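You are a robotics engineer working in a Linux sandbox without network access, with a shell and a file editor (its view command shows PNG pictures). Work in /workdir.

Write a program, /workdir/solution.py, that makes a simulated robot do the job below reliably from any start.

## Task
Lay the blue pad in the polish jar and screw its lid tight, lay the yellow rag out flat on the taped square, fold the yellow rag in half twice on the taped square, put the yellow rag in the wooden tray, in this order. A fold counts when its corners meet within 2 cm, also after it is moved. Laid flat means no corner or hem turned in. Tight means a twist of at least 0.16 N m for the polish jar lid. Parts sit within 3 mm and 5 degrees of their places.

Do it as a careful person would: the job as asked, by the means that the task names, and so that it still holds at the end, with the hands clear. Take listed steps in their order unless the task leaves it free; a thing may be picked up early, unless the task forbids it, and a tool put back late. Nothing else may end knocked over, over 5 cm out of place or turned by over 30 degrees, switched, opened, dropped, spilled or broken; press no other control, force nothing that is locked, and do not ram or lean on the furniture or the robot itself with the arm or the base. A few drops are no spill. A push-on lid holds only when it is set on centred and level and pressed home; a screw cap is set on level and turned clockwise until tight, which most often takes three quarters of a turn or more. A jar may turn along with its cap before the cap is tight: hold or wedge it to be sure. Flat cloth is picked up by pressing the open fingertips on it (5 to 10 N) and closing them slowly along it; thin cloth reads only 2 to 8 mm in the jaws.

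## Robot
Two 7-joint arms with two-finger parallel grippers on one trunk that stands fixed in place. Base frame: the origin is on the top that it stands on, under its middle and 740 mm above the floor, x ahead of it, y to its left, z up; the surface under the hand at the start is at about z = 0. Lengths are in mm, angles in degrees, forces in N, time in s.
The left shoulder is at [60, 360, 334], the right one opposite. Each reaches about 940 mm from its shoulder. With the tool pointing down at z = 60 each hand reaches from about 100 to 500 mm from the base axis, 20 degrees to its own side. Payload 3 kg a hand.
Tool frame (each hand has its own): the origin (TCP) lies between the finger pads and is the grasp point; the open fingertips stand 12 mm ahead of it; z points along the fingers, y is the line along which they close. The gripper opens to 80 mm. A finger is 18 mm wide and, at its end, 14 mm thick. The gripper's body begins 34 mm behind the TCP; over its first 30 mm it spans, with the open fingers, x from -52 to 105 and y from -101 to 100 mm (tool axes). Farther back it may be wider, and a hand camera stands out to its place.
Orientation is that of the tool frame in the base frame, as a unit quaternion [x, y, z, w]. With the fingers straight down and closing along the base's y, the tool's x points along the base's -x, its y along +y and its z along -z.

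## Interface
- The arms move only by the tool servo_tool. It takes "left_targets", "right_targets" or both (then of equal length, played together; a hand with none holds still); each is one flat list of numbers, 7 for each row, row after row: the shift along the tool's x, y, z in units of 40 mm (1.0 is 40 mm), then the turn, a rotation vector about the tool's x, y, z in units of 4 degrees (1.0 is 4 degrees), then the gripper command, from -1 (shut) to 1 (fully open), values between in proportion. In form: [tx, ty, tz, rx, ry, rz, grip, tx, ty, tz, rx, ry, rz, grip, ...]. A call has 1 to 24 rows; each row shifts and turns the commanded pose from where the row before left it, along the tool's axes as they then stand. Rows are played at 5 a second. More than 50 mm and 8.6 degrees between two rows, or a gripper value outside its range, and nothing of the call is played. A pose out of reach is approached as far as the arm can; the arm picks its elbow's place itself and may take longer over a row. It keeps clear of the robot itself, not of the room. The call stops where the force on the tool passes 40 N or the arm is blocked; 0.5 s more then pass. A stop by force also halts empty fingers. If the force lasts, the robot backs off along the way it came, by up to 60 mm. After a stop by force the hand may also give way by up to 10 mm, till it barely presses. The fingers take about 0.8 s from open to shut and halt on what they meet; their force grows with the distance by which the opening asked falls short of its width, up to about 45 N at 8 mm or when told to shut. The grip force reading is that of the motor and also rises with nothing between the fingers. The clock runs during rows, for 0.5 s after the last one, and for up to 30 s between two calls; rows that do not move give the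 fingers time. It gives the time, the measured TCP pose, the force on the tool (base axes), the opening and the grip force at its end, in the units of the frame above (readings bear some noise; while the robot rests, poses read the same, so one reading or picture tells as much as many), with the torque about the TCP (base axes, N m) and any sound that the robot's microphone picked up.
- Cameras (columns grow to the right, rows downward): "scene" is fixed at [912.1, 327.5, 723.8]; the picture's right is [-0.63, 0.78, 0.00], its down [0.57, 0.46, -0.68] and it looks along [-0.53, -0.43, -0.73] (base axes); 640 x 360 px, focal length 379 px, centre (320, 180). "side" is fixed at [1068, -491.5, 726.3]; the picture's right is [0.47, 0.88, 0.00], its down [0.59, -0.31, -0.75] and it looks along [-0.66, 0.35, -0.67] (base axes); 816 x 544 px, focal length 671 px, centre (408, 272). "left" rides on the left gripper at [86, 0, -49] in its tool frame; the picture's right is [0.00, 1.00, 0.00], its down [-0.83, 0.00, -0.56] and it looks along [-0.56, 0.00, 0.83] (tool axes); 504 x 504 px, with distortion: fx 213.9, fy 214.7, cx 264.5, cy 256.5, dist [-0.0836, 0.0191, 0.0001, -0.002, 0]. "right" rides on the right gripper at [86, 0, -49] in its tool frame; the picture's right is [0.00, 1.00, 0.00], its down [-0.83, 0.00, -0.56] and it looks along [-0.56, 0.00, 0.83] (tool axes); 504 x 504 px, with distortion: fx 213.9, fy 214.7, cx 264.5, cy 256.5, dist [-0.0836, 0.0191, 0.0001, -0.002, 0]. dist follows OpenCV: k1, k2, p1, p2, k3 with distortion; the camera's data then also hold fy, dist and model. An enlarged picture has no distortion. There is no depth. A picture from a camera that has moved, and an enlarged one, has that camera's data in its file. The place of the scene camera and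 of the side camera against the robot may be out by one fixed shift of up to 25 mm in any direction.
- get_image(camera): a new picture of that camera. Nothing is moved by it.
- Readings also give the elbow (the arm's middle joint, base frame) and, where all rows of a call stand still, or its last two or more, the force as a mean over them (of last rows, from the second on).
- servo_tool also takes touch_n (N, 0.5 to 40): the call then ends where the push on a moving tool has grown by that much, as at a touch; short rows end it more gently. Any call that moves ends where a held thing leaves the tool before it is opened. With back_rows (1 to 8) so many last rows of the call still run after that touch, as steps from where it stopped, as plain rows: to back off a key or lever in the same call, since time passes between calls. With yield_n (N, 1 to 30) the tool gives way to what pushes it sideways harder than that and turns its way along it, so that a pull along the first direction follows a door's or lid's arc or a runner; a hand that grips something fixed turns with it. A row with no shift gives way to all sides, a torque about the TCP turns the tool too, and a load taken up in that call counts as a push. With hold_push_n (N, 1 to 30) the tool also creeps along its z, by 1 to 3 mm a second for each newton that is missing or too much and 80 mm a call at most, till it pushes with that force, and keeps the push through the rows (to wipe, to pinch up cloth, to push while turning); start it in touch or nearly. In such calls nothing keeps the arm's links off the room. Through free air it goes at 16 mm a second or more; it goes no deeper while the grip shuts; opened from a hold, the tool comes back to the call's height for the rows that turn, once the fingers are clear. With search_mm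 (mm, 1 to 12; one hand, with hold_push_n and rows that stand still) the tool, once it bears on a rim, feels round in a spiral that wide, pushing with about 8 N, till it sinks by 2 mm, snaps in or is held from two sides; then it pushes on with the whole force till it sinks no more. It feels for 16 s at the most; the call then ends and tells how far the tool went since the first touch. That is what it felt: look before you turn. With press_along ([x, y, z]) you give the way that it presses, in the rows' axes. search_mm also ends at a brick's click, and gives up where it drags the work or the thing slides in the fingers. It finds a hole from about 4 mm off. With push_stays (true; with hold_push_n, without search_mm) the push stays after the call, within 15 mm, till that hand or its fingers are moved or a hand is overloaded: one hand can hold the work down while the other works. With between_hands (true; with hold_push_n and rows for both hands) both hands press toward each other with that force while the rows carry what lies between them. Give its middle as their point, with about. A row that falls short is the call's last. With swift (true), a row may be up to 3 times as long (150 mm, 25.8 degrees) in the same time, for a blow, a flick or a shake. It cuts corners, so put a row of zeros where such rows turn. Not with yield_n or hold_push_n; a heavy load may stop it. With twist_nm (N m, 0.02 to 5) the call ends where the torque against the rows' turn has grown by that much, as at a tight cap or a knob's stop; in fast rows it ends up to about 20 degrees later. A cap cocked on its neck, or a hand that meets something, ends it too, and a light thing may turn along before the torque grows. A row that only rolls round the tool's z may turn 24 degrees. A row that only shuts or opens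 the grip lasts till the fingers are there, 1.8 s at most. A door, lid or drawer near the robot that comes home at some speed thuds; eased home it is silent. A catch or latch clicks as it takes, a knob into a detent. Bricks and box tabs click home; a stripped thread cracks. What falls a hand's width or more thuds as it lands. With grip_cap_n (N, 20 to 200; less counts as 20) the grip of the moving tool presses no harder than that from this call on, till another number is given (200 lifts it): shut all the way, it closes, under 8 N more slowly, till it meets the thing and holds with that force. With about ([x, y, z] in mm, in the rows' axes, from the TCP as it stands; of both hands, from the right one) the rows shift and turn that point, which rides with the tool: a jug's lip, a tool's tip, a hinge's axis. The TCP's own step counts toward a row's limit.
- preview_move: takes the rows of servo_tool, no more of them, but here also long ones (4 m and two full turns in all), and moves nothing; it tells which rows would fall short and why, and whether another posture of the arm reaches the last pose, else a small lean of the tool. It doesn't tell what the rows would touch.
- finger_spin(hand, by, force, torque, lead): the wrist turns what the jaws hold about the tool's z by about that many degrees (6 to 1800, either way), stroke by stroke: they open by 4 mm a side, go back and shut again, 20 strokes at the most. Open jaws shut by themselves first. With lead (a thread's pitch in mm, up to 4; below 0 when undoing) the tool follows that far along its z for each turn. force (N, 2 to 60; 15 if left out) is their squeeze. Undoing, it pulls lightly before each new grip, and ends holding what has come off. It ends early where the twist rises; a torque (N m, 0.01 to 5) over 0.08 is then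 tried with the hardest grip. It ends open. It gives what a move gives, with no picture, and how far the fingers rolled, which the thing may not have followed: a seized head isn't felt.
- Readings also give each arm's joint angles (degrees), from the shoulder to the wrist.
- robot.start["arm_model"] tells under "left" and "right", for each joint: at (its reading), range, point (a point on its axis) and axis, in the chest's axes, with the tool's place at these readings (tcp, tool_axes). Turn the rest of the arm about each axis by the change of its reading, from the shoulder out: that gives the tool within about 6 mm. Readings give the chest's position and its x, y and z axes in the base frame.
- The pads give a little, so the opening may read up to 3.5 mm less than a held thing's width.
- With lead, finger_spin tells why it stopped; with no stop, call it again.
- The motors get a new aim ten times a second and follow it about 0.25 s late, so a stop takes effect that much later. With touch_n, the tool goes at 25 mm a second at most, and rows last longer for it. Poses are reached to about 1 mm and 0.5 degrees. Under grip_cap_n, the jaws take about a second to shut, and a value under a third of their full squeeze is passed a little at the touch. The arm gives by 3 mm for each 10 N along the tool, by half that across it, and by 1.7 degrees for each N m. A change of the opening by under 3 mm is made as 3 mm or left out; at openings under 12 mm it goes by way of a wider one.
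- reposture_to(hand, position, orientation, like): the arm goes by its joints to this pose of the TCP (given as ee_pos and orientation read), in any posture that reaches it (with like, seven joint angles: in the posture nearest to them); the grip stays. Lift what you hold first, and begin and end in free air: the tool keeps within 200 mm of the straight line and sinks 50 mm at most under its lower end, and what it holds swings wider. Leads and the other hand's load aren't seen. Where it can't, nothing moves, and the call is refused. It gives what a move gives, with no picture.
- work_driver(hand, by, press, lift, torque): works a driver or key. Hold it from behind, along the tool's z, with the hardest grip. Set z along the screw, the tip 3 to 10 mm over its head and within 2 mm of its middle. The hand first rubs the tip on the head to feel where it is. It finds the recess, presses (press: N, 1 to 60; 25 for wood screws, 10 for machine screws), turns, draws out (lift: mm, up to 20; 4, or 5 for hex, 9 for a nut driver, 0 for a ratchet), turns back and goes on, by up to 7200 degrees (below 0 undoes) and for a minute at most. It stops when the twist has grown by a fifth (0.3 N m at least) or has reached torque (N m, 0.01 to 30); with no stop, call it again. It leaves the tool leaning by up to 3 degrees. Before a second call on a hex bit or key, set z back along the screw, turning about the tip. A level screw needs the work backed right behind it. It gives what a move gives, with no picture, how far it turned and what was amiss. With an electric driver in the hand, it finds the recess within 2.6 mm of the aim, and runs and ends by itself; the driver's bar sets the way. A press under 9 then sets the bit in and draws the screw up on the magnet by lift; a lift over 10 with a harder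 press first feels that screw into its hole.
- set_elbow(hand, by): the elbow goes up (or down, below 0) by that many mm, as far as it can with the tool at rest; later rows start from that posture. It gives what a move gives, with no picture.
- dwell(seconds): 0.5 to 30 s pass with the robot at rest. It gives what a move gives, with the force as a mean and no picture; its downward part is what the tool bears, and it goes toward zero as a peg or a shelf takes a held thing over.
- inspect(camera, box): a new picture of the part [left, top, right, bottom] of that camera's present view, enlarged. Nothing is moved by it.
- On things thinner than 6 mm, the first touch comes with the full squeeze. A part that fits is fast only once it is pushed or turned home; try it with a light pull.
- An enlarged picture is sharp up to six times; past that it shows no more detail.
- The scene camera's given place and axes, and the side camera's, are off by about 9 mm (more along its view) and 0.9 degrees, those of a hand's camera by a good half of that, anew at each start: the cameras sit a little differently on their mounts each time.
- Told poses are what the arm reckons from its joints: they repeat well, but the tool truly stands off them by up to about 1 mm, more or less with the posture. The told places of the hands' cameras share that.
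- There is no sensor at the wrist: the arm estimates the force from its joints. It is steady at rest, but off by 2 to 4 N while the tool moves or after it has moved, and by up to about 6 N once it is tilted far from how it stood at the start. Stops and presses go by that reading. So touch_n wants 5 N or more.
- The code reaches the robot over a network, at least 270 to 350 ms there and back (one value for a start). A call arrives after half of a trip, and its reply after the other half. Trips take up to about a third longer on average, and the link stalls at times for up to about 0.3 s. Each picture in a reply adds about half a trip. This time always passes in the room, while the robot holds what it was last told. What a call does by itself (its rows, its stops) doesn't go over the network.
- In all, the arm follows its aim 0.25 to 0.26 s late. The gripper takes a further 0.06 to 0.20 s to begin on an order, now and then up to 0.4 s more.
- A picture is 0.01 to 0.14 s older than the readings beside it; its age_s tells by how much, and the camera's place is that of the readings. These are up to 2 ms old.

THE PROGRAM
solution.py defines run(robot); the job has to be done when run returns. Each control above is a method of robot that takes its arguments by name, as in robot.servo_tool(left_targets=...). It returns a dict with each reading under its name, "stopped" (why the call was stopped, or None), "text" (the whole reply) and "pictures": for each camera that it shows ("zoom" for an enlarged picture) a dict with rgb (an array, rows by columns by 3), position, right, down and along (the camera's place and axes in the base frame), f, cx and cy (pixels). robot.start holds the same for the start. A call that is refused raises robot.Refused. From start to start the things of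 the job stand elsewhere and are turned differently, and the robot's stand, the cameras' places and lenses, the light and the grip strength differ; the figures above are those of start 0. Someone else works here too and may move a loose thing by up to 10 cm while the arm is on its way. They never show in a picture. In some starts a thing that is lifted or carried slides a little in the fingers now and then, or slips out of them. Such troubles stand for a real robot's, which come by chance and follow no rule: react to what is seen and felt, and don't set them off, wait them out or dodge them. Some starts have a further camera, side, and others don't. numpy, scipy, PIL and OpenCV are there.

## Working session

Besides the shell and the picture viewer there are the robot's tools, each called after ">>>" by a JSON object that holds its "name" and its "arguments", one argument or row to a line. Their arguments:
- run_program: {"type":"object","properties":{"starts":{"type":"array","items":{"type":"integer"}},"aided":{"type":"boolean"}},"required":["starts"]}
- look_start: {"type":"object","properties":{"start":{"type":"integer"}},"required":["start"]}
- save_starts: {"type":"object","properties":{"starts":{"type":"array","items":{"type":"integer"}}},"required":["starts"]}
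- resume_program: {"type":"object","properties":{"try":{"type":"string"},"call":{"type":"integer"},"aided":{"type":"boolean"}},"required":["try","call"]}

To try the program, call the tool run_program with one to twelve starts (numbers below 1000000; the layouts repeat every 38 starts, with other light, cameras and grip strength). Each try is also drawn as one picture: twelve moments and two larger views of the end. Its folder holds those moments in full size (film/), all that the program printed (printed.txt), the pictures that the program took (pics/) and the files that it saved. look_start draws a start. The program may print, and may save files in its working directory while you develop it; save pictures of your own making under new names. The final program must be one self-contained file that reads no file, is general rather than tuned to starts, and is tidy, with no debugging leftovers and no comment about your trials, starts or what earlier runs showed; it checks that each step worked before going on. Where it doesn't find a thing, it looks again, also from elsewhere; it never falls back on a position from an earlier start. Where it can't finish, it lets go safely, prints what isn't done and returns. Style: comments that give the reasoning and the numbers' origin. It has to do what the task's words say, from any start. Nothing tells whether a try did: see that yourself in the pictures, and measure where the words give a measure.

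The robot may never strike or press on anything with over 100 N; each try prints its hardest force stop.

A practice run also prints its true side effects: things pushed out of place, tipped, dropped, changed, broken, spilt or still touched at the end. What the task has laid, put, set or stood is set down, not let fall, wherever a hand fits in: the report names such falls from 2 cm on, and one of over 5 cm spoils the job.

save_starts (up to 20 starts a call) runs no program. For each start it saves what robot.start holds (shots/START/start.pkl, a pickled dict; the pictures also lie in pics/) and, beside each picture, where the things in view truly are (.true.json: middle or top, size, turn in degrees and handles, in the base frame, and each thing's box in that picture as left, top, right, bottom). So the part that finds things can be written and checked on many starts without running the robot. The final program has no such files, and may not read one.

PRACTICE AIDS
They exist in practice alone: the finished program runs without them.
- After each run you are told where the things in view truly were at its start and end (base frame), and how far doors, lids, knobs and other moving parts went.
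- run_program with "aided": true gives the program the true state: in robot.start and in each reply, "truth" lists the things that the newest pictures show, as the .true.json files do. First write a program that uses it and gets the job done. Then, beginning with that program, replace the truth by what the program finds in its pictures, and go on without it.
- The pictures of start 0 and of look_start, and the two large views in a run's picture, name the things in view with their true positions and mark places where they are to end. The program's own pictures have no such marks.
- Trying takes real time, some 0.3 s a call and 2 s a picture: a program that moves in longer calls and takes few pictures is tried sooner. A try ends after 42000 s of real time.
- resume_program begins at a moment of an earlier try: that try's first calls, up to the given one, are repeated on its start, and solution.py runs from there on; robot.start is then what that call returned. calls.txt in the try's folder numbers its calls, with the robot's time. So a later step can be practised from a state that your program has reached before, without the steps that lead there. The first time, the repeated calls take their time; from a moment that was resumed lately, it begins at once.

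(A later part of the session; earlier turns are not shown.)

```bash
cd /workdir && cat src/ragsee.py src/rag.py
```

```text
def yellowness(colours):
    """The rag reads 0.13; the top, the tape, the wood and the green board read about 0."""
    red, green, blue = np.moveaxis(colours, -1, 0)
    return np.minimum(2 * green - red - blue, (red - blue) / 2) / (red + green + blue + 15)


def woodiness(colours):
    """1 for the tray's brown, 0 for the grey top, the tape and the rag."""
    return np.clip((-blueness(colours) - 0.08) / 0.08, 0, 1) * (yellowness(colours) < 0.06)


class Outline:
    """The rag's outline in a picture from above, on a grid of 1 mm."""

    def __init__(self, view, grid, z=2.0):
        yellow = cv2.GaussianBlur(yellowness(view.plan(grid, z)), (0, 0), 1.0)
        # The edge lies at about half the rag's value; the core keeps stray specks out.
        core = ndimage.binary_opening(yellow > 0.075, iterations=2)
        mask = (yellow > 0.055) & ndimage.binary_dilation(core, iterations=12)
        contours, _ = cv2.findContours(mask.astype(np.uint8), cv2.RETR_EXTERNAL, cv2.CHAIN_APPROX_NONE)
        contour = max(contours, key=cv2.contourArea, default=np.zeros((1, 1, 2), np.int32))
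        self.mask = cv2.drawContours(np.zeros(grid.shape, np.uint8), [contour], 0, 1, -1)
        self.grid, self.points = grid, grid.place(contour[:, 0, ::-1])
        self.area = float(self.mask.sum())
        self.centre = grid.place(np.argwhere(self.mask).mean(axis=0))
        self.yaw = wrap(4 * cv2.minAreaRect(self.points.astype(np.float32))[2]) / 4
        # Counter-clockwise: far left, near left, near right, far right.
        diagonals = heading(self.yaw + np.array([45, 135, 225, 315]))
        self.corners = self.points[(self.points @ diagonals.T).argmax(axis=0)]
        # Sides 0 to 3 (left, near, right, far) each run from the corner of that number.
        self.sides = np.linalg.norm(np.roll(self.corners, -1, axis=0) - self.corners, axis=1)

    def depths(self, a, b, half):
        """How far the edge lies inside the line from a to b, within `half` of its middle."""
        along = unit(b - a)
        offsets = self.points - (a + b) / 2
        depth = offsets[np.abs(offsets @ along) < half] @ across(along)
        return np.r_[depth[np.abs(depth) < 70], 0]

    def bulge(self, side):
        """How far a side strays from straight."""
        a, b = self.corners[side], self.corners[(side + 1) % 4]
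        return float(np.abs(self.depths(a, b, 0.4 * self.sides[side])).max())

    def misfit(self, size):
        """By how many mm it differs from a rectangle of this size (along x and y). Blur takes
        about 4 mm off each side."""
        return max(np.abs(self.sides + 4 - np.tile(size, 2)).max(), *map(self.bulge, range(4)))

    def middle(self, side, inset=0.0):
        """The middle of a side, moved in by `inset`, and the way inward."""
        a, b = self.corners[side], self.corners[(side + 1) % 4]
        inward = across(unit(b - a))
        return (a + b) / 2 + (np.median(self.depths(a, b, 25)) + inset) * inward, inward

    def tips(self):
        """Where the outline comes to a point: (place, way inward, angle). The angle is the
        share of a disc around the point that the rag covers."""
        radius = 30
        offsets = np.indices((2 * radius + 1,) * 2) - radius
        disc = (np.hypot(*offsets) <= radius).astype(np.float32)
        rows, columns = np.round(self.grid.cell(self.points)).astype(int).T
        cover, x, y = (cv2.filter2D(self.mask.astype(np.float32), -1, kernel)[rows, columns]
                       for kernel in (disc, *(disc * offsets).astype(np.float32)))
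        angles = 360 * cover / disc.sum()
        found = []
        for i in np.argsort(angles):
            if angles[i] < 150 and all(length(self.points[i] - tip[0]) > 40 for tip in found):
                found.append((self.points[i], unit([x[i], y[i]]), float(angles[i])))
        return found


def find_tray(view, around):
    """The tray's rim as a Box, or None: the square with wood just inside its edge and none
    just outside. The fit is 1 when that holds all round; blur leaves about 0.8 of it."""
    grid = Grid(around, 360, 2)
    wood = woodiness(view.plan(grid, TRAY_RIM)).astype(np.float32)
    offsets = np.moveaxis(np.indices((141, 141)) - 70, 0, -1) * grid.step
    best = (0.55, None)
    for yaw in np.arange(-45, 45, 1.5):
        out = np.abs(offsets @ heading([yaw, yaw + 90]).T).max(axis=-1) - TRAY_SIDE / 2
        inside, outside = (out > -10) & (out < 0), (out > 0) & (out < 10)
        fit = cv2.filter2D(wood, -1, (inside / inside.sum() - outside / outside.sum()).astype(np.float32))
        if fit.max() > best[0]:
            best = (fit.max(), Box(grid.place(np.unravel_index(fit.argmax(), fit.shape)), TRAY_SIDE / 2, yaw))
    return best[1]


class Rag:
    """Flattening, folding and putting away, in the frame of the taped square."""

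    HELD = 1.5  # empty jaws read 0, the thinnest tuft about 2 mm
    SIDE = {"left": 1, "right": -1}
    PARKED = {"left": (np.array([-60.0, 430, 300]), down(-60), 80),
              "right": (np.array([0.0, -300, 300]), down(60), 80)}

    def __init__(self, rig, eyes, jar):
        self.rig, self.eyes, self.jar = rig, eyes, jar
        self.size = np.array(RAG_SIDES)  # along x and y, when it was last seen flat
        self.folds = None  # how many it has had since then; None once it is in disorder
        self.tray = None

    def do(self):
        """Looks at the rag and does what it needs next; after a bad fold it begins anew."""
        self.rig.unwind("left")
        self.locate_tray()
        area = 0  # before the last spreading
        for self.tries in range(VAR.get("tries", 20)):
            outline = self.look()
            size = np.array(min(RAG_SIDES, RAG_SIDES[::-1], key=outline.misfit))
            if outline.misfit(size) < min(11 + 1.5 * self.tries, 18) and np.abs(outline.corners).max() < 210 and not forced(self):
                self.size, self.folds = size, 0
                self.fold_first(outline)
            elif self.folds in (0, 1) and outline.misfit(self.size / [1, 2]) < 14:
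                self.folds = 1
                self.fold_second(outline)
            elif self.folds in (1, 2) and outline.misfit(self.size / 2) < 14:
                self.folds = 2
                if self.put_away(outline):
                    return
            else:
                self.folds, grips = None, self.best_grips(outline)
                # Where spreading gained nothing, the jaws have held two layers together.
                if grips and not outline.area < min(area + 5e3, 100e3):
                    area = outline.area
                    self.spread(grips)
                else:
                    area = 0
                    self.shake_out(outline)
        raise Unfinished("the rag would not lie as it should")

    def look(self):
        """The outline from above the square, or else from above the tray. The fingers stay out of it."""
        for y in (0, -300):
            self.rig.travel(right=(np.array([0.0, y + 100, 340]), down(90, 30), 80), left=self.PARKED["left"])
            view = self.eyes.view("right")
            outline = Outline(view, Grid((0, y), 330), 2 + 2 * ((self.folds or 0) + (self.folds is not None)))
            seen(self, outline, view)  #dev
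            if outline.area > 10e3 and outline.points[:, 1].min() > y - 320:
                return outline
        raise Unfinished("the rag can't be found")

    def locate_tray(self):
        for place in ((30, -300), (-40, -380), (60, -150)):
            self.rig.travel(right=(at(place, 340), down(90, 30), 80))
            view = self.eyes.view("right")
            self.tray = find_tray(view, (30, -350))
            if self.tray:
                return view
        raise Unfinished("the tray can't be found")

    def holds(self, *hands):
        return all(self.rig.width(hand) > self.HELD for hand in hands)

    def pinch(self, grips, z, creep=(0, 0)):
        """Sets the open fingers down and closes them slowly. `grips` maps hands to (place,
        yaw, opening). The hands move by `creep` while they close."""
        rig = self.rig
        widest = max(opening for _, _, opening in grips.values())

        def leg(height, limit=80, **options):
            return dict({hand: (at(xy + np.multiply(creep, 1 - min(limit / opening, 1)), height), down(yaw),
                                min(limit, opening)) for hand, (xy, yaw, opening) in grips.items()}, **options)

        for attempt in range(3):
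            # A row that also moves lasts 0.2 s, so a slight bob sets the closing speed.
            closing = [leg(z + 0.15 * (-1) ** i, limit) for i, limit in enumerate([*np.arange(widest - 8, 11, -8), 0])]
            if rig.follow([leg(z + 13, step=20, rest=3 * (attempt > 0)), leg(z + 6.5, step=4), leg(z, step=1, rest=1), *closing]):
                return
            z += 0.8

    def pick(self, grips, z):
        """Pinches, and again a little deeper with any hand that comes up empty."""
        rig = self.rig
        if not rig.travel(**{hand: (at(xy, 110), down(yaw), opening) for hand, (xy, yaw, opening) in grips.items()}):
            return False
        rig.move(**{hand: (at(xy, 60),) for hand, (xy, _, _) in grips.items()})
        for attempt in range(3):
            self.pinch(grips, z - 0.8 * attempt)
            rig.follow([dict({hand: (at(xy, z + 7.5), None, 0) for hand, (xy, _, _) in grips.items()}, step=2.5)])
            print("   pick", *["%s w%.1f" % (h[0], rig.width(h)) for h in grips])  #dev
            grips = {hand: grip for hand, grip in grips.items() if not self.holds(hand)}
            if not grips:
                return True
        return False

    def let_go(self, *hands):
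        """Opens the jaws no higher than 7 cm over the top, and lifts the hands away."""
        rig = self.rig
        low = {hand: at(rig.aim[hand][0], min(rig.aim[hand][0][2], 76)) for hand in hands}
        rig.follow([dict({hand: (low[hand],) for hand in hands}, step=25),
                    dict({hand: (None, None, 60) for hand in hands}, rest=2),
                    {hand: (low[hand] + 90 * UP,) for hand in hands}])

    def can_pinch(self, hand, xy):
        """Within reach, on the bench (it ends 230 mm ahead), and clear of the jar and the tray's rim."""
        return (self.rig.reaches(hand, xy) and xy[0] < 210 and length(xy - self.jar[:2]) > 140
                and abs(self.tray.inset(xy)) > 50)

    def best_grips(self, outline):
        """Grips for both hands on the two tips that most likely are neighbouring corners."""
        best = (np.inf, None)
        print("  tips", *[lst([*t[0], bearing(t[1]), t[2]]) for t in outline.tips()])  #dev
        for left, right in itertools.permutations(outline.tips(), 2):
            grips = {hand: (tip + VAR["tip"] * inward, wrap(bearing(inward), YAW_MIDDLE[hand]), VAR["w0"])
                     for hand, (tip, inward, _) in zip(HANDS, (left, right))}
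            apart, span = grips["left"][0] - grips["right"][0], length(left[0] - right[0])
            # The hands work side by side or one behind the other, and never across the diagonal.
            if (length(apart) < 190 or apart[1] < (-50 if abs(apart[0]) > 250 else 140) or span > max(RAG_SIDES) + 15
                    or not all(self.can_pinch(hand, xy) and self.tray.inset(xy) < 0 and abs(yaw - YAW_MIDDLE[hand]) < 160
                               for hand, (xy, yaw, _) in grips.items())):
                continue
            cost = max(left[2], 90) + max(right[2], 90) - 0.3 * min(span, min(RAG_SIDES))
            if (outline.centre - left[0]) @ across(right[0] - left[0]) < 0:
                cost += 40  # the rag would be turned over, which twists the held corners
            if np.abs(outline.depths(left[0], right[0], 0.4 * span)).max() < 20:
                cost -= max(80 - 3 * min(abs(span + 4 - side) for side in RAG_SIDES), 0)
            if cost < best[0]:
                best = (cost, grips)
        return best[1]

    def spread(self, grips):
        """Lifts the rag by two corners, draws it taut, hangs it over the bench's far edge so that
        its hem can't turn under, and draws it in from there."""
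        rig = self.rig
        print("  grips", *[lst([*g[0], g[1]]) for g in grips.values()])  #dev
        if not self.pick(grips, 12.8):
            return self.let_go(*HANDS)
        middle, apart = (grips["left"][0] + grips["right"][0]) / 2, grips["left"][0] - grips["right"][0]
        half = length(apart) / 2 - 5
        yaws = {"left": VAR["yl"] if self.tries == 0 else -45, "right": 45}

        def leg(x, z, lean=0, pitch=0, **options):
            return dict({hand: (np.array([x, side * half, z]), turn((0, 1, 0), -lean) @ down(yaws[hand], pitch * (abs(yaws[hand]) < 50)))
                         for hand, side in self.SIDE.items()}, **options)

        midway = {hand: (at((middle + [120, 0]) / 2 + side * half * heading((wrap(bearing(apart), 90) + 90) / 2), 220),
                         down((grips[hand][1] + yaws[hand]) / 2)) for hand, side in self.SIDE.items()}
        lifted = rig.follow([dict({hand: (rig.aim[hand][0] + 50 * UP,) for hand in HANDS}, step=25),
                             dict(midway, step=35), leg(120, 370, step=35, rest=1)])
        if lifted and self.holds(*HANDS):
            step, half = max((190 - half) / 23, 2), 190
            rig.follow([leg(120, 370, step=step)], touch_n=8)
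        print("  taut", round(length(rig.pos("left") - rig.pos("right"))), rig.force("left"), rig.force("right"), rig.width("left"), rig.width("right"))  #dev
        if not (lifted and self.holds(*HANDS)):
            return self.trail("right" if self.holds("right") else "left")
        half = length(rig.pos("left") - rig.pos("right")) / 2 - 2
        # Taut, the grips on a short side are 300 mm apart and those on a long one 345.
        hanging = RAG_SIDES[int(2 * half > 325)]
        zr = VAR["zr"]
        end, low = 12 - hanging / 2 + 0.6 * (zr - 15), hanging - 76
        rig.follow([leg(120, 370), leg(270, 370, 25, step=30, rest=2), leg(270, low, 25, step=25, rest=1),
                    leg(160, low - 10, step=25), leg(end + 22, zr + 20, 0, 28, step=30), leg(end, zr, 0, 28, step=10)])
        self.let_go(*HANDS)

    def shake_out(self, outline):
        """Lifts the rag by any one tip, or by its middle, so that it falls open."""
        for xy, inward in [(tip + 17 * inward, inward) for tip, inward, _ in outline.tips()] + [(outline.centre, (1, 0))]:
            for hand in HANDS[::-1]:
                if self.can_pinch(hand, xy):
                    print("  shake", hand, lst(xy))  #dev
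                    yaw = wrap(2 * bearing(inward), 2 * YAW_MIDDLE[hand]) / 2
                    if hand == "left":
                        self.rig.travel(right=self.PARKED["right"])
                    if self.pick({hand: (xy, yaw, 60)}, 13.5 + TRAY_FLOOR * (self.tray.inset(xy) > 0)):
                        return self.trail(hand)
                    self.let_go(hand)
                    break

    def trail(self, hand):
        """Lays the rag, which hangs from one hand, across the square."""
        rig, side = self.rig, self.SIDE[hand]
        other = HANDS[hand == "left"]
        rig.move(**{other: (None, None, 80)})
        rig.travel(**{other: self.PARKED[other]})
        rig.follow([{hand: (at(rig.aim[hand][0], 400),), "step": 30},
                    {hand: (np.array([170.0, -60 * side, 400]), down(-45 * side)), "step": 30, "rest": 2},
                    {hand: (np.array([-120.0, 90 * side, 45]),), "step": 30}])
        self.let_go(hand)

    def fold_first(self, outline):
        rig = self.rig
        grips = {hand: (xy + [0, VAR["sh"]], bearing(inward), VAR["w1"])
                 for hand, (xy, inward) in zip(HANDS, (outline.middle(1, 14), outline.middle(3, 14)))}
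        if not self.pick(grips, 11.6):
            return self.let_go(*HANDS)
        half = length(grips["left"][0] - grips["right"][0]) / 2 + VAR["st"]
        hang = self.size[1] / 2 + 2

        def leg(y, z, roll=0, **options):
            lean = turn((1, 0, 0), -roll)
            return dict(left=(np.array([-half, y, z]), lean @ down(0)), right=(np.array([half, y, z]), lean @ down(180)), **options)

        end, roll = hang - 118, VAR["roll"]
        rig.follow([dict({hand: (at(xy, hang + 32),) for hand, (xy, _, _) in grips.items()}, step=25),
                    leg(0, hang + 32, step=25), leg(-92, hang + 20, step=30, rest=3)])
        z = 22 + roll * 0.35
        rig.follow([leg(-180, hang + 12, step=48), leg(-145, hang - 21, step=49), leg(-100, hang - 40, step=49),
                    leg(end - 25, z + 8, roll, step=25), leg(end, z, roll, step=12)])
        rig.follow([dict({hand: (None, None, 36 - roll / 5) for hand in HANDS}, rest=1), leg(end + roll, 70, roll, step=18), leg(end + roll, 130)])

    def fold_second(self, outline):
        rig = self.rig
        crease, _ = outline.middle(0, 9)
        hem, way = outline.middle(2, 21)
        crease, hem = crease + [VAR["bc"], 0], hem + [VAR["bh"], 0]
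        yaw = bearing(way)
        if not (rig.travel(right=(at(hem - way * 60, 130), down(yaw), 44), left=(at(crease + way * 60, 130), down(yaw + 180), 56))
                and rig.move(right=(at(hem, 85),), left=(at(crease, 110),))
                and self.pick({"left": (crease, yaw + 180, 56)}, 12.2)):
            return self.let_go(*HANDS)

        def pull(by, z, opening=None, **options):
            return dict(left=(at(crease + way * by, 44),), right=(at(hem + way * (by + 2), z), None, opening), **options)

        d = 34
        rig.follow([pull(0, 85, step=8), pull(8, 85, step=8, rest=3), pull(8, 25, step=15), pull(d, 25, step=6, rest=3)])
        if not self.holds("left"):
            return self.let_go(*HANDS)
        rig.follow([pull(d + 2, 25, 32), pull(d + 4, 25, 20), pull(d + 6, 25, 0), dict(rest=3)])
        print("  G", gather(self, "w%.1f %.1f" % (rig.width("left"), rig.width("right")), way))  #dev
        if not self.holds(*HANDS):
            return self.let_go(*HANDS)
        crease, hem = crease + way * (d + 6), hem + way * (d + 6)
        half, hang = length(crease - hem) / 2, self.size[0] / 2 - 21

        def leg(x, z, roll=0, **options):
            lean, deeper = turn((0, 1, 0), roll), np.array([12, 0, 0] if roll else [0, 0, 12])
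            return dict(left=(np.array([x, 30 + half, z]), lean @ down(-90)),
                        right=(np.array([x, 30 - half, z]) - deeper, lean @ down(90)), **options)

        rig.follow([dict(left=(at(crease, 55),), right=(at(hem, 43),), step=10, rest=1),
                    dict(left=(at(crease, hang + 35),), right=(at(hem, hang + 23),), step=25),
                    leg(-47, hang + 50, step=25, rest=3)])
        rig.follow([leg(-135, hang + 28, step=48), leg(-100, hang - 5, step=49), leg(-55, hang - 26, step=49),
                    leg(hang - 103, 40.5, 30, step=25), leg(hang - 75, 32.5, 30, step=12)])
        rig.follow([dict({hand: (None, None, 30) for hand in HANDS}, rest=1), leg(hang - 40, 62.5, 30, step=15),
                    leg(hang - 40, 130, 30)])

    def put_away(self, outline):
        rig = self.rig
        closeup(self, outline, "quarter")  #dev
        self.locate_tray()
        tray, yaw = self.tray.middle, self.tray.yaw
        way = heading(yaw - 90)
        edge, inward = outline.middle(3)
        inset = 30
        opening = inset + 16
        spot = edge + inward * (inset - opening / 2)
        rig.travel(right=(at(spot, 90), down(bearing(inward) - 90), opening))
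        self.pinch({"right": (spot, bearing(inward) - 90, opening)}, 14.3, inward * (opening / 2 - 2))
        start = rig.aim["right"][0][:2]
        rig.move(right=(at(start, 30),), step=6)
        print("   tow w%.1f" % rig.width("right"))  #dev
        if not self.holds("right"):
            self.let_go("right")
            return False
        curve = np.array([start, start + heading(-60) * 100, tray - way * 280, tray - way * 150])
        tail, legs, high = start + inward * 130, [], VAR["zt"]
        for s in np.linspace(0, 1, 17)[1:]:
            xy = np.array([(1 - s) ** 3, 3 * s * (1 - s) ** 2, 3 * s * s * (1 - s), s ** 3]) @ curve
            tail = xy - unit(xy - tail) * 130
            legs.append(dict(right=(at(xy, 30 + (80 - 30) * max(0, 2 * s - 1)), down(bearing(xy - tail) + 90))))

        def leg(d, z, opening=None, **options):
            return dict(right=(at(tray + way * d, z), down(yaw), opening), **options)

        end, short = 110 - 0.7 * inset, 188 - self.size[0] / 2
        rig.follow(legs)
        rig.follow([leg(-72, high, step=18), leg(8 - short, VAR["zm"], step=VAR["v"]), leg(end - 12, 44, step=VAR["v"]),
                    leg(end, 32, step=8)])
        rig.follow([leg(end - 3, 32, 22, rest=1), leg(end + 6, 72, step=12)])
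        outline = Outline(self.locate_tray(), Grid(self.tray.middle, 260, 1), 12)
        seen(self, outline, None, way)  #dev
        closeup(self, outline, "tray")  #dev
        return self.tray.inset(outline.points).min() > 0 and outline.misfit(self.size[::-1] / 2) < 16
```

```bash
cd /workdir && cat src/dev.py src/dev2.py src/dev3.py src/m28.py; cat lg.sh; cat devlib.py; cat pm.py
```

```text
import builtins, os
def start_no(): return int(os.getcwd().split('start')[-1].split('_')[0])
_log=open('log.txt','a')
def print(*a):
    builtins.print(*a,file=_log,flush=True)
def rag(r):
    t=[t for t in r.get('truth',[]) if t['name']=='yellow rag']
    return t[0] if t else None
def ragp(r):
    t=rag(r)
    return f"RAG {[[int(x) for x in c] for c in t['own_corners']]} open {t['lies_open']} top {t['top_z']}" if t else 'RAG none'

_play=Rig.play
def _logged(self,paths,**o):
    ok=_play(self,paths,**o)
    why=self.now['stopped'] or 'reach '+' '.join(l for l in self.now['text'].split('\n') if 'out of reach' in l)
    if not ok and 'as much as was asked' not in why: print('    cut',int(self.now['time']),why[:150],*[lst(self.now[h+'_joint angles']) for h in paths])
    return ok
Rig.play=_logged
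import pickle
np.set_printoptions(precision=0, suppress=True, linewidth=200)
VAR={}
def lst(a): return str(np.round(a).astype(int).tolist()).replace(' ','')
def TC(job,fresh=True,cam='right'):
    r=job.rig.robot.get_image(camera=cam) if fresh else job.eyes.reply
    t=rag(r)
    if not t and fresh: t=rag(job.rig.robot.get_image(camera='scene'))
    return (np.array([job.rig.frame.point(c) for c in t['own_corners']]),t) if t else (None,None)
def order(job,C):
    # corners in the order far right, far left, near left, near right of the last flat state
    if C is None: return C
    d=[length(C[i]-C[i-1]) for i in range(4)]
    if min(d)>280: job.order=[int((C[:,:2]@v).argmax()) for v in ((1,-1),(1,1),(-1,1),(-1,-1))]
    return C[getattr(job,'order',[0,1,2,3])]
def offs(C,u):
    v=across(u); D=(C[:,:2]-C[1,:2])@np.array([u,v]).T
    return 'u'+lst(D[:,0])+' v'+lst(D[:,1])+' max %d'%max(length(a-b) for a in C for b in C)
def describe(C,t,u=np.array([1.,0])):
    d=lambda i,j:length(C[i]-C[j]); big=max(d(i,j) for i in range(4) for j in range(4))
    if big<110: return 'Q '+offs(C,u)+' z'+lst(C[:,2])+' top %d'%t['top_z']
    if max(d(0,1),d(2,3))<80: return 'H far'+lst((C[0]-C[1])[:2])+' near'+lst((C[3]-C[2])[:2])+' top %d'%t['top_z']
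    if t['lies_open']>.85: return 'F '+lst([d(1,2),d(2,3),d(3,0),d(0,1)])+' z'+lst(C[:,2])+' mid'+lst(C.mean(0)[:2])+' top %d %.2f'%(t['top_z'],t['lies_open'])
    return 'C '+lst(C[:,:2])+' top %d %.2f'%(t['top_z'],t['lies_open'])
def save(tag,view,**k):
    n=len([f for f in os.listdir('.') if f.startswith('look')])
    pickle.dump(dict(view=dict(view.__dict__,rgb=view.rgb.clip(0,255).round().astype('u1')),**k),open('look%02d_%s.pkl'%(n,tag),'wb'))
def seen(job,o,view,u=np.array([1.,0])):
    C,t=TC(job,False); C=order(job,C)
    if view: save('look',view,C=C,t=t)
    print('SEEN t%d'%job.rig.now['time'],lst(o.sides),'b'+lst([o.bulge(i) for i in range(4)]),'A%.1f'%(o.area/1e3),'|',describe(C,t,u) if t else '')
def gather(job,tag,v):
    K,t=TC(job); u=-across(v)
    if not t: return tag
    K=K[getattr(job,'order',[0,1,2,3])]
    return '%s f%d n%d sk%d'%(tag,(K[1]-K[0])[:2]@u,(K[3]-K[2])[:2]@u,(K[2]+K[3]-K[0]-K[1])[:2]@v/2)
def closeup(job,o,tag):
    job.rig.travel(right=(at(o.centre+[0,55],230),down(90,30),80))
    v=job.eyes.close_view('right',at(o.centre,8),125); C,t=TC(job,False); save(tag,v,C=order(job,C),t=t,centre=o.centre)
def forced(job):
    f=VAR.get('again',0)>0
    if f: VAR['again']-=1
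    return f
def run(robot):
    try: main(robot)
    except Exception:
        import traceback; print(traceback.format_exc())
import pickle
NAMES={'jar':'polish jar','pad':'blue polish pad','lid':'polish jar lid'}
def true_things(job,r):
    return {k:(job.rig.frame.point(t['centre']),t['yaw'],t['tilt']) for k,n in NAMES.items() for t in r.get('truth',[]) if t['name']==n and 'centre' in t}
def f1(a): return str(np.round(np.asarray(a,float),1).tolist()).replace(' ','')
def keep(job,tag,views,thing=None,top=None):
    T=true_things(job,job.eyes.reply); n=len([f for f in os.listdir('.') if f.startswith('keep')])
    D=[dict(v.__dict__,rgb=v.rgb.clip(0,255).round().astype('u1')) for v in views]
    pickle.dump(dict(views=D,T=T,top=top,pose=thing.pose if thing else None),open('keep%02d_%s.pkl'%(n,tag),'wb'))
    if thing:
        c=thing.top-thing.axis*thing.kind.height/2; t=T.get(tag)
        print('SAW t%d'%job.rig.now['time'],tag,f1(thing.top),'t%.0f fit %.2f'%(thing.tilt,thing.fit),*(('err',f1(c-t[0]),'t%d'%t[2]) if t else ()))
def state(job,tag,look=True):
    g=job.rig; r=g.now; s=''
    if look:
        T=true_things(job,g.robot.get_image(camera='left'))
        if 'jar' in T:
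            j=T['jar']; s='jar%s y%d t%d'%(lst(j[0]),j[1],j[2])+''.join(' %s%s y%d t%d'%(k,lst(T[k][0]-j[0]),wrap(T[k][1]-j[1]),T[k][2]) for k in ('pad','lid') if k in T and length(T[k][0]-j[0])<60)
    print('  %s t%d'%(tag,r['time']),f1(g.pos('left')),'F'+lst(g.force('left')),'M%.2f w%.1f g%d'%(r['left_moment'][2],g.width('left'),r['left_finger_force']),s)
STARTS=[38,39,40,41,42,45,46,47,49,51,64,70]
def rel(p):
    T=true_things(p,p.rig.robot.get_image(camera='left'))
    if 'lid' not in T or 'jar' not in T: T=true_things(p,p.rig.robot.get_image(camera='scene'))
    return 'rel%.1f jar%d z%.1f'%(wrap(T['lid'][1]-T['jar'][1]),T['jar'][1],T['lid'][0][2]-T['jar'][0][2]) if 'lid' in T and 'jar' in T else 'unseen'
def screw_test(self,place,jar_top,regrip):
    g=self.rig; Polish.screw=_screw
    def again(yaw=55):
        g.release('left',66); p=g.pos('left'); g.roll('left',g.yaw('left')-yaw)
        g.follow([dict(left=(at(p,max(p[2],jar_top+4.5)),down(yaw)),rest=1),dict(left=(None,None,0))])
    g.roll('left',305,13,hold_push_n=20); again(); g.roll('left',260,13,hold_push_n=5); g.sync(['left']); print(' T push5',rel(self)); again()
    for push in (10,20,30):
        g.roll('left',70,10,hold_push_n=push); g.sync(['left']); print(' T push',push,rel(self),'M%.2f'%g.now['left_moment'][2])
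    again(0); p=g.pos('left'); top=p+115*UP
    g.move(left=(top,),step=20); c=top-UP*(p[2]-(jar_top-35))
    print(' T lifted',rel(self))
    ok=[g.move(right=(c+[0,-200,90],down(90,-60),72)),g.move(right=(c+[0,-70,0],down(90,-90))),g.follow([dict(right=(c,),step=6)],touch_n=8)]
    print(' T reach',ok,g.pos('right')-c)
    if all(ok):
        g.move(right=(None,None,0)); print(' T held w%.1f'%g.width('right'),rel(self))
        for i,d in enumerate((3,3,3,3,3,3,4,4,5,5,-8,-5,-5,-5,-10)):
            g.roll('left',d,3); r=g.robot.dwell(seconds=.5)
            print(' T %d'%d,rel(self),'Ml%.2f Mr%.2f'%(r['left_moment'][2],r['right_moment'][2]))
        g.release('right',72)
    g.move(right=(c+[0,-90,0],),step=15); g.move(right=(c+[0,-250,150],down(90,-30)))
    g.move(left=(at(p,p[2]+8),),step=20); g.lower('left',p[2]-6); g.release('left',66); g.travel(right=Rag.PARKED['right'])
    return self.screw(g.pos('left'),jar_top,True)
_screw=Polish.screw
def main(robot):
    k=STARTS.index(start_no()) if start_no() in STARTS else 0
    VAR.update(tip=(17,12)[k%2],w0=(70,58)[k%2],yl=(-45,-45,-110)[k%3],zr=(60,72)[k//6],again=int(k%4==3),sh=(-3,-5)[k//2%2],w1=54,st=(0,2)[k//6],roll=(0,30)[k%2],
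       bc=(0,-3,-3)[k//4],bh=(0,-3,1)[k//4],tries=7,**[dict(zt=80,zm=62,v=18),dict(zt=95,zm=90,v=18),dict(zt=80,zm=70,v=40)][k%3])
    print('VAR',*['%s=%s'%x for x in VAR.items()])
    if k in (0,2,5): Polish.screw=screw_test; VAR['tries']=5
    g=Rig(robot); e=Eyes(g); p=Polish(g,e)
    g.travel(right=Rag.PARKED['right'])
    if 'mock' in os.getcwd(): return mock_run(g,e,p)
    p.do(); print('JAR DONE t%d'%g.now['time'])
    Rag(g,e,p.places[JAR][0]).do(); print('RAG DONE t%d'%g.now['time'])
    g.clear()
def mock_run(g,e,p):
    class T: pass
    def ex(kind,top):
        t=T(); t.kind,t.top,t.axis,t.tilt,t.fit,t.pose,t.views=kind,np.array(top),UP,0,0,np.r_[top,0,0],[e.view('left')]; return t
    Polish.examine(p,JAR,at((0,300),63)); p.overlook(*p.LOOKOUTS[0]); p.examine=ex; p.holds=lambda k:True; p.still_there=lambda t:True
    p.places={JAR:[at((0,300),63)],PAD:[at((80,300),28)],LID:[at((160,300),26)]}
    j=p.find(JAR); p.has_pad(j); p.take(j); p.set_down(JAR); p.lay_pad(j); p.close(j)
    r=Rag(g,e,j.top); r.tries=0; r.tray=Box((30,-350),120,5); globals()['find_tray']=lambda *a:Box((30,-350),120,5)
    o=r.look(); r.spread(r.best_grips(o)); r.shake_out(o); r.fold_first(o); r.fold_second(o); r.put_away(o); VAR['tries']=2
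    try: r.do()
    except Unfinished as x: print(x)
    g.clear(); print('END')
#!/bin/bash
# lg.sh run pattern
for s in ${S:-0 6 1 7 2 8 3 10 4 13 5 14}; do echo "== $s"; grep -E "$2|^Trace|Error" runs/$1_start$s/log.txt | cut -c1-${W:-130} | sed 's/, /,/g'; done
import glob,json,cv2,pickle,numpy as np,sys,time
from scipy.spatial.transform import Rotation as Rot
from scipy.optimize import least_squares
from scipy import ndimage
from vis import load
from mont import mont
np.set_printoptions(precision=2, suppress=True, linewidth=200)
def use(*names):
    import inspect
    G=inspect.stack()[1].frame.f_globals
    for n in names: exec(compile(open(f'/workdir/src/{n}.py').read(),n,'exec'),G)
def truth(s):
    T={}
    for c in ('scene','side','left','right'):
        for t in json.load(open(f'/workdir/shots/{s%38}/pics/000_{c}.true.json'))['things']:
            if 'centre' in t or t['name']=='taped square': T[t['name']]=t
    return T
import sys,glob,cv2
from mont import mont
# pm.py run starts(comma) kind idx(comma) cols scale [crop l,t,r,b]
run,S,kind,idx,cols,sc=sys.argv[1:7]; crop=[int(x) for x in sys.argv[7].split(',')] if len(sys.argv)>7 else None
F=[];L=[]
for s in S.split(','):
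    fs=[f for f in sorted(glob.glob(f'runs/{run}_start{s}/pics/*_{kind}.png')) if '/000_' not in f]
    for i in idx.split(','):
        try: f=fs[int(i)]
        except IndexError: continue
        im=cv2.imread(f)
        if crop: im=im[crop[1]:crop[3],crop[0]:crop[2]]
        F.append(im); L.append(f's{s} '+f.split('/')[-1][:3])
mont(F,int(cols),'/tmp/a.png',float(sc),L)
```

>>> {"name": "run_program", "arguments": {
  "starts": [38,39,40,41,42,45,46,47,49,51,64,70],
  "aided": true
}}

```text
start 38: the program ran to its end; ended at 497 s after 236 calls; force stops 0; side effects: none; picture: runs/037_start38/film.png
truly, at the start (base frame, mm): polish jar middle [467.0, 188.0, 38.0], turned 161.0 degrees; blue polish pad middle [542.0, 163.0, 20.0], turned 161.0 degrees; polish jar lid middle [649.0, 168.0, 16.0], turned 90.0 degrees; yellow rag middle [472.0, -135.0, 19.0], its own corners [[579.0, -167.0, 1.0], [546.0, -86.0, 1.0], [496.0, -42.0, 24.0], [334.0, -226.0, 2.0]], 29% lying open; taped square top [480.0, -140.0, 0.0], turned 90.0 degrees; wooden tray top [545.0, -499.0, 6.0], turned 83.0 degrees; polish board middle [542.0, 163.0, 6.0], turned 161.0 degrees; wooden tray middle [545.0, -499.0, 20.0], turned 83.0 degrees
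truly, at the end (base frame, mm): polish jar middle [468.0, 190.0, 38.0], turned -71.0 degrees; blue polish pad middle [468.0, 192.0, 53.0], turned 176.0 degrees; polish jar lid middle [468.0, 190.0, 60.0], turned 152.0 degrees; yellow rag middle [485.0, -158.0, 15.0], its own corners [[677.0, -121.0, 1.0], [433.0, -164.0, 1.0], [339.0, -235.0, 1.0], [545.0, -115.0, 1.0]], 33% lying open; taped square top [480.0, -140.0, 0.0], turned 90.0 degrees; wooden tray top [545.0, -499.0, 6.0], turned 83.0 degrees; polish board middle [542.0, 163.0, 6.0], turned 161.0 degrees; wooden tray middle [545.0, -499.0, 20.0], turned 83.0 degrees

start 39: the program ran to its end; ended at 484 s after 207 calls; force stops 0; side effects: none; picture: runs/037_start39/film.png
truly, at the start (base frame, mm): polish jar middle [427.0, 193.0, 38.0], turned 164.0 degrees; blue polish pad middle [635.0, 179.0, 15.0], turned 50.0 degrees; polish jar lid middle [605.0, 108.0, 15.0], turned 114.0 degrees; yellow rag middle [472.0, -135.0, 19.0], its own corners [[579.0, -167.0, 1.0], [546.0, -86.0, 1.0], [496.0, -42.0, 24.0], [334.0, -226.0, 2.0]], 29% lying open; taped square top [480.0, -140.0, 0.0], turned 90.0 degrees; wooden tray top [479.0, -508.0, 6.0], turned 102.0 degrees; polish board middle [504.0, 171.0, 6.0], turned 164.0 degrees; wooden tray middle [479.0, -508.0, 20.0], turned 102.0 degrees
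truly, at the end (base frame, mm): polish jar middle [427.0, 190.0, 38.0], turned -126.0 degrees; blue polish pad middle [428.0, 191.0, 53.0], turned -135.0 degrees; polish jar lid middle [427.0, 190.0, 60.0], turned -157.0 degrees; yellow rag middle [439.0, -173.0, 12.0], its own corners [[483.0, -228.0, 10.0], [489.0, -98.0, 1.0], [540.0, -109.0, 4.0], [472.0, -287.0, 12.0]], 29% lying open; taped square top [480.0, -140.0, 0.0], turned 90.0 degrees; wooden tray top [479.0, -508.0, 6.0], turned 102.0 degrees; wooden tray middle [479.0, -508.0, 20.0], turned 102.0 degrees; polish board middle [504.0, 170.0, 6.0], turned 164.0 degrees

start 40: the program ran to its end; ended at 521 s after 247 calls; force stops 0; side effects: none; picture: runs/037_start40/film.png
truly, at the start (base frame, mm): polish jar middle [461.0, 175.0, 38.0], turned 174.0 degrees; blue polish pad middle [541.0, 166.0, 20.0], turned 174.0 degrees; polish jar lid middle [622.0, 178.0, 19.0], turned -51.0 degrees; yellow rag middle [472.0, -135.0, 19.0], its own corners [[579.0, -167.0, 1.0], [546.0, -86.0, 1.0], [496.0, -42.0, 24.0], [334.0, -226.0, 2.0]], 29% lying open; taped square top [480.0, -140.0, 0.0], turned 90.0 degrees; wooden tray top [473.0, -491.0, 6.0], turned 90.0 degrees; polish board middle [541.0, 166.0, 6.0], turned 174.0 degrees; wooden tray middle [473.0, -491.0, 20.0], turned 90.0 degrees
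truly, at the end (base frame, mm): polish jar middle [464.0, 172.0, 38.0], turned 54.0 degrees; blue polish pad middle [462.0, 172.0, 53.0], turned -63.0 degrees; polish jar lid middle [464.0, 172.0, 60.0], turned 133.0 degrees; yellow rag middle [450.0, -164.0, 16.0], its own corners [[331.0, -311.0, 1.0], [534.0, -171.0, 17.0], [610.0, -135.0, 6.0], [535.0, -48.0, 20.0]], 25% lying open; taped square top [480.0, -140.0, 0.0], turned 90.0 degrees; wooden tray top [473.0, -491.0, 6.0], turned 90.0 degrees; wooden tray middle [473.0, -491.0, 20.0], turned 90.0 degrees; polish board middle [541.0, 166.0, 6.0], turned 173.0 degrees

start 41: the program ran to its end; ended at 461 s after 181 calls; force stops 2, the hardest at 40 N; side effects: none; picture: runs/037_start41/film.png
truly, at the start (base frame, mm): polish jar middle [451.0, 167.0, 38.0], turned 174.0 degrees; blue polish pad middle [530.0, 159.0, 20.0], turned 174.0 degrees; polish jar lid middle [632.0, 188.0, 16.0], turned -35.0 degrees; yellow rag middle [472.0, -135.0, 19.0], its own corners [[579.0, -167.0, 1.0], [546.0, -86.0, 1.0], [496.0, -42.0, 24.0], [334.0, -226.0, 2.0]], 29% lying open; taped square top [480.0, -140.0, 0.0], turned 90.0 degrees; wooden tray top [524.0, -503.0, 6.0], turned 92.0 degrees; polish board middle [530.0, 159.0, 6.0], turned 174.0 degrees; wooden tray middle [524.0, -503.0, 20.0], turned 92.0 degrees
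truly, at the end (base frame, mm): polish jar middle [452.0, 167.0, 38.0], turned -26.0 degrees; blue polish pad middle [452.0, 167.0, 53.0], turned -143.0 degrees; polish jar lid middle [452.0, 167.0, 60.0], turned 44.0 degrees; yellow rag middle [565.0, -128.0, 10.0], its own corners [[353.0, -204.0, 1.0], [614.0, -89.0, 22.0], [625.0, -71.0, 1.0], [657.0, -175.0, 1.0]], 36% lying open; taped square top [480.0, -140.0, 0.0], turned 90.0 degrees; wooden tray top [524.0, -503.0, 6.0], turned 92.0 degrees; polish board middle [531.0, 159.0, 6.0], turned 174.0 degrees; wooden tray middle [524.0, -503.0, 20.0], turned 92.0 degrees

start 42: the program ran to its end; ended at 467 s after 176 calls; force stops 0; side effects: none; picture: runs/037_start42/film.png
truly, at the start (base frame, mm): polish jar middle [424.0, 187.0, 38.0], turned 173.0 degrees; blue polish pad middle [504.0, 177.0, 20.0], turned 173.0 degrees; polish jar lid middle [605.0, 199.0, 17.0], turned -16.0 degrees; yellow rag middle [472.0, -135.0, 19.0], its own corners [[579.0, -167.0, 1.0], [546.0, -86.0, 1.0], [496.0, -42.0, 24.0], [334.0, -226.0, 2.0]], 29% lying open; taped square top [480.0, -140.0, 0.0], turned 90.0 degrees; wooden tray top [534.0, -507.0, 6.0], turned 85.0 degrees; polish board middle [504.0, 177.0, 6.0], turned 173.0 degrees; wooden tray middle [534.0, -507.0, 20.0], turned 85.0 degrees
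truly, at the end (base frame, mm): polish jar middle [427.0, 185.0, 38.0], turned -46.0 degrees; blue polish pad middle [425.0, 186.0, 53.0], turned -162.0 degrees; polish jar lid middle [427.0, 185.0, 60.0], turned 45.0 degrees; yellow rag middle [547.0, -142.0, 12.0], its own corners [[631.0, -136.0, 2.0], [647.0, -118.0, 5.0], [353.0, -216.0, 1.0], [563.0, -157.0, 1.0]], 28% lying open; taped square top [480.0, -140.0, 0.0], turned 90.0 degrees; wooden tray top [534.0, -507.0, 6.0], turned 85.0 degrees; polish board middle [504.0, 177.0, 6.0], turned 173.0 degrees; wooden tray middle [534.0, -507.0, 20.0], turned 85.0 degrees

start 45: the program ran to its end; ended at 502 s after 239 calls; force stops 0; side effects: none; picture: runs/037_start45/film.png
truly, at the start (base frame, mm): polish jar middle [433.0, 179.0, 38.0], turned 180.0 degrees; blue polish pad middle [513.0, 178.0, 20.0], turned 180.0 degrees; polish jar lid middle [633.0, 178.0, 18.0], turned -163.0 degrees; yellow rag middle [472.0, -135.0, 19.0], its own corners [[579.0, -167.0, 1.0], [546.0, -86.0, 1.0], [496.0, -42.0, 24.0], [334.0, -226.0, 2.0]], 29% lying open; taped square top [480.0, -140.0, 0.0], turned 90.0 degrees; wooden tray top [570.0, -493.0, 6.0], turned 87.0 degrees; polish board middle [513.0, 178.0, 6.0], turned 180.0 degrees; wooden tray middle [570.0, -493.0, 20.0], turned 87.0 degrees
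truly, at the end (base frame, mm): polish jar middle [431.0, 179.0, 38.0], turned -146.0 degrees; blue polish pad middle [431.0, 178.0, 53.0], turned 88.0 degrees; polish jar lid middle [431.0, 179.0, 60.0], turned -158.0 degrees; yellow rag middle [493.0, -120.0, 4.0], its own corners [[414.0, -204.0, 1.0], [408.0, -192.0, 3.0], [399.0, -201.0, 5.0], [403.0, -204.0, 8.0]], 26% lying open; taped square top [480.0, -140.0, 0.0], turned 90.0 degrees; wooden tray top [570.0, -493.0, 6.0], turned 87.0 degrees; polish board middle [513.0, 179.0, 6.0], turned 179.0 degrees; wooden tray middle [570.0, -493.0, 20.0], turned 87.0 degrees

start 46: the program ran to its end; ended at 339 s after 149 calls; force stops 0; side effects: none; picture: runs/037_start46/film.png
truly, at the start (base frame, mm): polish jar middle [427.0, 191.0, 38.0], turned 173.0 degrees; blue polish pad middle [506.0, 181.0, 20.0], turned 173.0 degrees; polish jar lid middle [618.0, 124.0, 14.0], turned 142.0 degrees; yellow rag middle [472.0, -135.0, 19.0], its own corners [[579.0, -167.0, 1.0], [546.0, -86.0, 1.0], [496.0, -42.0, 24.0], [334.0, -226.0, 2.0]], 29% lying open; taped square top [480.0, -140.0, 0.0], turned 90.0 degrees; wooden tray top [561.0, -490.0, 6.0], turned 86.0 degrees; polish board middle [506.0, 181.0, 6.0], turned 173.0 degrees; wooden tray middle [561.0, -490.0, 20.0], turned 86.0 degrees
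truly, at the end (base frame, mm): polish jar middle [431.0, 189.0, 38.0], turned -100.0 degrees; blue polish pad middle [431.0, 186.0, 53.0], turned 142.0 degrees; polish jar lid middle [431.0, 189.0, 60.0], turned -110.0 degrees; yellow rag middle [557.0, -511.0, 10.0], its own corners [[481.0, -422.0, 7.0], [489.0, -419.0, 9.0], [484.0, -413.0, 11.0], [484.0, -414.0, 13.0]], 26% lying open; taped square top [480.0, -140.0, 0.0], turned 90.0 degrees; wooden tray top [561.0, -495.0, 6.0], turned 86.0 degrees; wooden tray middle [561.0, -495.0, 20.0], turned 86.0 degrees; polish board middle [507.0, 181.0, 6.0], turned 173.0 degrees

start 47: the program ran to its end; ended at 548 s after 237 calls; force stops 0; side effects: none; picture: runs/037_start47/film.png
truly, at the start (base frame, mm): polish jar middle [483.0, 136.0, 38.0], turned 166.0 degrees; blue polish pad middle [561.0, 116.0, 20.0], turned 166.0 degrees; polish jar lid middle [617.0, 62.0, 19.0], turned -118.0 degrees; yellow rag middle [472.0, -185.0, 19.0], its own corners [[579.0, -217.0, 1.0], [546.0, -136.0, 1.0], [496.0, -92.0, 24.0], [334.0, -276.0, 2.0]], 29% lying open; taped square top [480.0, -190.0, 0.0], turned 90.0 degrees; wooden tray top [489.0, -533.0, 6.0], turned 89.0 degrees; polish board middle [561.0, 116.0, 6.0], turned 166.0 degrees; wooden tray middle [489.0, -533.0, 20.0], turned 89.0 degrees
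truly, at the end (base frame, mm): polish jar middle [484.0, 137.0, 38.0], turned -133.0 degrees; blue polish pad middle [484.0, 139.0, 53.0], turned 118.0 degrees; polish jar lid middle [484.0, 137.0, 60.0], turned -132.0 degrees; yellow rag middle [485.0, -179.0, 1.0], its own corners [[305.0, -4.0, 7.0], [286.0, -330.0, 5.0], [661.0, -354.0, 1.0], [675.0, -21.0, 2.0]], 99% lying open; taped square top [480.0, -190.0, 0.0], turned 90.0 degrees; wooden tray top [489.0, -533.0, 6.0], turned 89.0 degrees; wooden tray middle [489.0, -533.0, 20.0], turned 89.0 degrees; polish board middle [561.0, 116.0, 6.0], turned 165.0 degrees

start 49: the program ran to its end; ended at 367 s after 165 calls; force stops 0; side effects: none; picture: runs/037_start49/film.png
truly, at the start (base frame, mm): polish jar middle [447.0, 170.0, 38.0], turned 173.0 degrees; blue polish pad middle [527.0, 161.0, 20.0], turned 173.0 degrees; polish jar lid middle [599.0, 118.0, 19.0], turned 31.0 degrees; yellow rag middle [422.0, -135.0, 19.0], its own corners [[529.0, -167.0, 1.0], [496.0, -86.0, 1.0], [446.0, -42.0, 24.0], [284.0, -226.0, 2.0]], 29% lying open; taped square top [430.0, -140.0, 0.0], turned 90.0 degrees; wooden tray top [515.0, -494.0, 6.0], turned 86.0 degrees; polish board middle [527.0, 161.0, 6.0], turned 173.0 degrees; wooden tray middle [515.0, -494.0, 20.0], turned 86.0 degrees
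truly, at the end (base frame, mm): polish jar middle [451.0, 173.0, 38.0], turned -118.0 degrees; blue polish pad middle [451.0, 175.0, 53.0], turned 100.0 degrees; polish jar lid middle [451.0, 173.0, 60.0], turned 19.0 degrees; yellow rag middle [513.0, -517.0, 10.0], its own corners [[428.0, -429.0, 14.0], [434.0, -438.0, 7.0], [431.0, -432.0, 9.0], [429.0, -429.0, 10.0]], 26% lying open; taped square top [430.0, -140.0, 0.0], turned 90.0 degrees; wooden tray top [515.0, -498.0, 6.0], turned 86.0 degrees; wooden tray middle [515.0, -498.0, 20.0], turned 86.0 degrees; polish board middle [527.0, 161.0, 6.0], turned 173.0 degrees

start 51: the program ran to its end; ended at 383 s after 184 calls; force stops 0; side effects: none; picture: runs/037_start51/film.png
truly, at the start (base frame, mm): polish jar middle [629.0, 94.0, 33.0], turned 82.0 degrees; blue polish pad middle [534.0, 183.0, 20.0], turned 163.0 degrees; polish jar lid middle [662.0, 181.0, 14.0], turned -101.0 degrees; yellow rag middle [472.0, -135.0, 19.0], its own corners [[579.0, -167.0, 1.0], [546.0, -86.0, 1.0], [496.0, -42.0, 24.0], [334.0, -226.0, 2.0]], 29% lying open; taped square top [480.0, -140.0, 0.0], turned 90.0 degrees; wooden tray top [498.0, -505.0, 6.0], turned 80.0 degrees; polish board middle [534.0, 183.0, 6.0], turned 163.0 degrees; wooden tray middle [498.0, -505.0, 20.0], turned 80.0 degrees
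truly, at the end (base frame, mm): polish jar middle [586.0, 190.0, 38.0], turned -155.0 degrees; blue polish pad middle [588.0, 191.0, 53.0], turned -170.0 degrees; polish jar lid middle [586.0, 190.0, 60.0], turned 3.0 degrees; yellow rag middle [495.0, -523.0, 10.0], its own corners [[428.0, -429.0, 7.0], [439.0, -423.0, 8.0], [431.0, -420.0, 11.0], [426.0, -421.0, 10.0]], 26% lying open; taped square top [480.0, -140.0, 0.0], turned 90.0 degrees; wooden tray top [498.0, -509.0, 6.0], turned 80.0 degrees; wooden tray middle [498.0, -509.0, 20.0], turned 80.0 degrees; polish board middle [535.0, 183.0, 6.0], turned 163.0 degrees

start 64: the program ran to its end; ended at 482 s after 176 calls; force stops 2, the hardest at 40 N; side effects: none; picture: runs/037_start64/film.png
truly, at the start (base frame, mm): polish jar middle [460.0, 150.0, 38.0], turned -180.0 degrees; blue polish pad middle [606.0, 103.0, 17.0], turned -132.0 degrees; polish jar lid middle [646.0, 195.0, 15.0], turned 137.0 degrees; yellow rag middle [472.0, -135.0, 19.0], its own corners [[579.0, -167.0, 1.0], [546.0, -86.0, 1.0], [496.0, -42.0, 24.0], [334.0, -226.0, 2.0]], 29% lying open; taped square top [480.0, -140.0, 0.0], turned 90.0 degrees; wooden tray top [504.0, -506.0, 6.0], turned 93.0 degrees; polish board middle [540.0, 150.0, 6.0], turned -180.0 degrees; wooden tray middle [504.0, -506.0, 20.0], turned 93.0 degrees
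truly, at the end (base frame, mm): polish jar middle [459.0, 150.0, 38.0], turned -110.0 degrees; blue polish pad middle [458.0, 150.0, 53.0], turned 97.0 degrees; polish jar lid middle [459.0, 150.0, 60.0], turned 125.0 degrees; yellow rag middle [366.0, -222.0, 7.0], its own corners [[338.0, -430.0, 1.0], [523.0, -309.0, 1.0], [368.0, 30.0, 8.0], [439.0, -243.0, 1.0]], 50% lying open; taped square top [480.0, -140.0, 0.0], turned 90.0 degrees; wooden tray top [504.0, -506.0, 6.0], turned 93.0 degrees; wooden tray middle [504.0, -506.0, 20.0], turned 93.0 degrees

start 70: the program ran to its end; ended at 369 s after 165 calls; force stops 0; side effects: none; picture: runs/037_start70/film.png
truly, at the start (base frame, mm): polish jar middle [495.0, 133.0, 38.0], turned 177.0 degrees; blue polish pad middle [575.0, 128.0, 20.0], turned 177.0 degrees; polish jar lid middle [652.0, 77.0, 17.0], turned -32.0 degrees; yellow rag middle [472.0, -185.0, 19.0], its own corners [[579.0, -217.0, 1.0], [546.0, -136.0, 1.0], [496.0, -92.0, 24.0], [334.0, -276.0, 2.0]], 29% lying open; taped square top [480.0, -190.0, 0.0], turned 90.0 degrees; wooden tray top [515.0, -547.0, 6.0], turned 83.0 degrees; wooden tray middle [515.0, -547.0, 20.0], turned 83.0 degrees; polish board middle [575.0, 128.0, 6.0], turned 177.0 degrees
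truly, at the end (base frame, mm): polish jar middle [498.0, 130.0, 38.0], turned -108.0 degrees; blue polish pad middle [497.0, 130.0, 53.0], turned 138.0 degrees; polish jar lid middle [498.0, 130.0, 60.0], turned 103.0 degrees; yellow rag middle [512.0, -577.0, 10.0], its own corners [[432.0, -486.0, 13.0], [435.0, -496.0, 7.0], [433.0, -486.0, 8.0], [434.0, -484.0, 9.0]], 26% lying open; taped square top [480.0, -190.0, 0.0], turned 90.0 degrees; wooden tray top [515.0, -552.0, 6.0], turned 83.0 degrees; wooden tray middle [515.0, -552.0, 20.0], turned 83.0 degrees; polish board middle [575.0, 128.0, 6.0], turned 177.0 degrees
```

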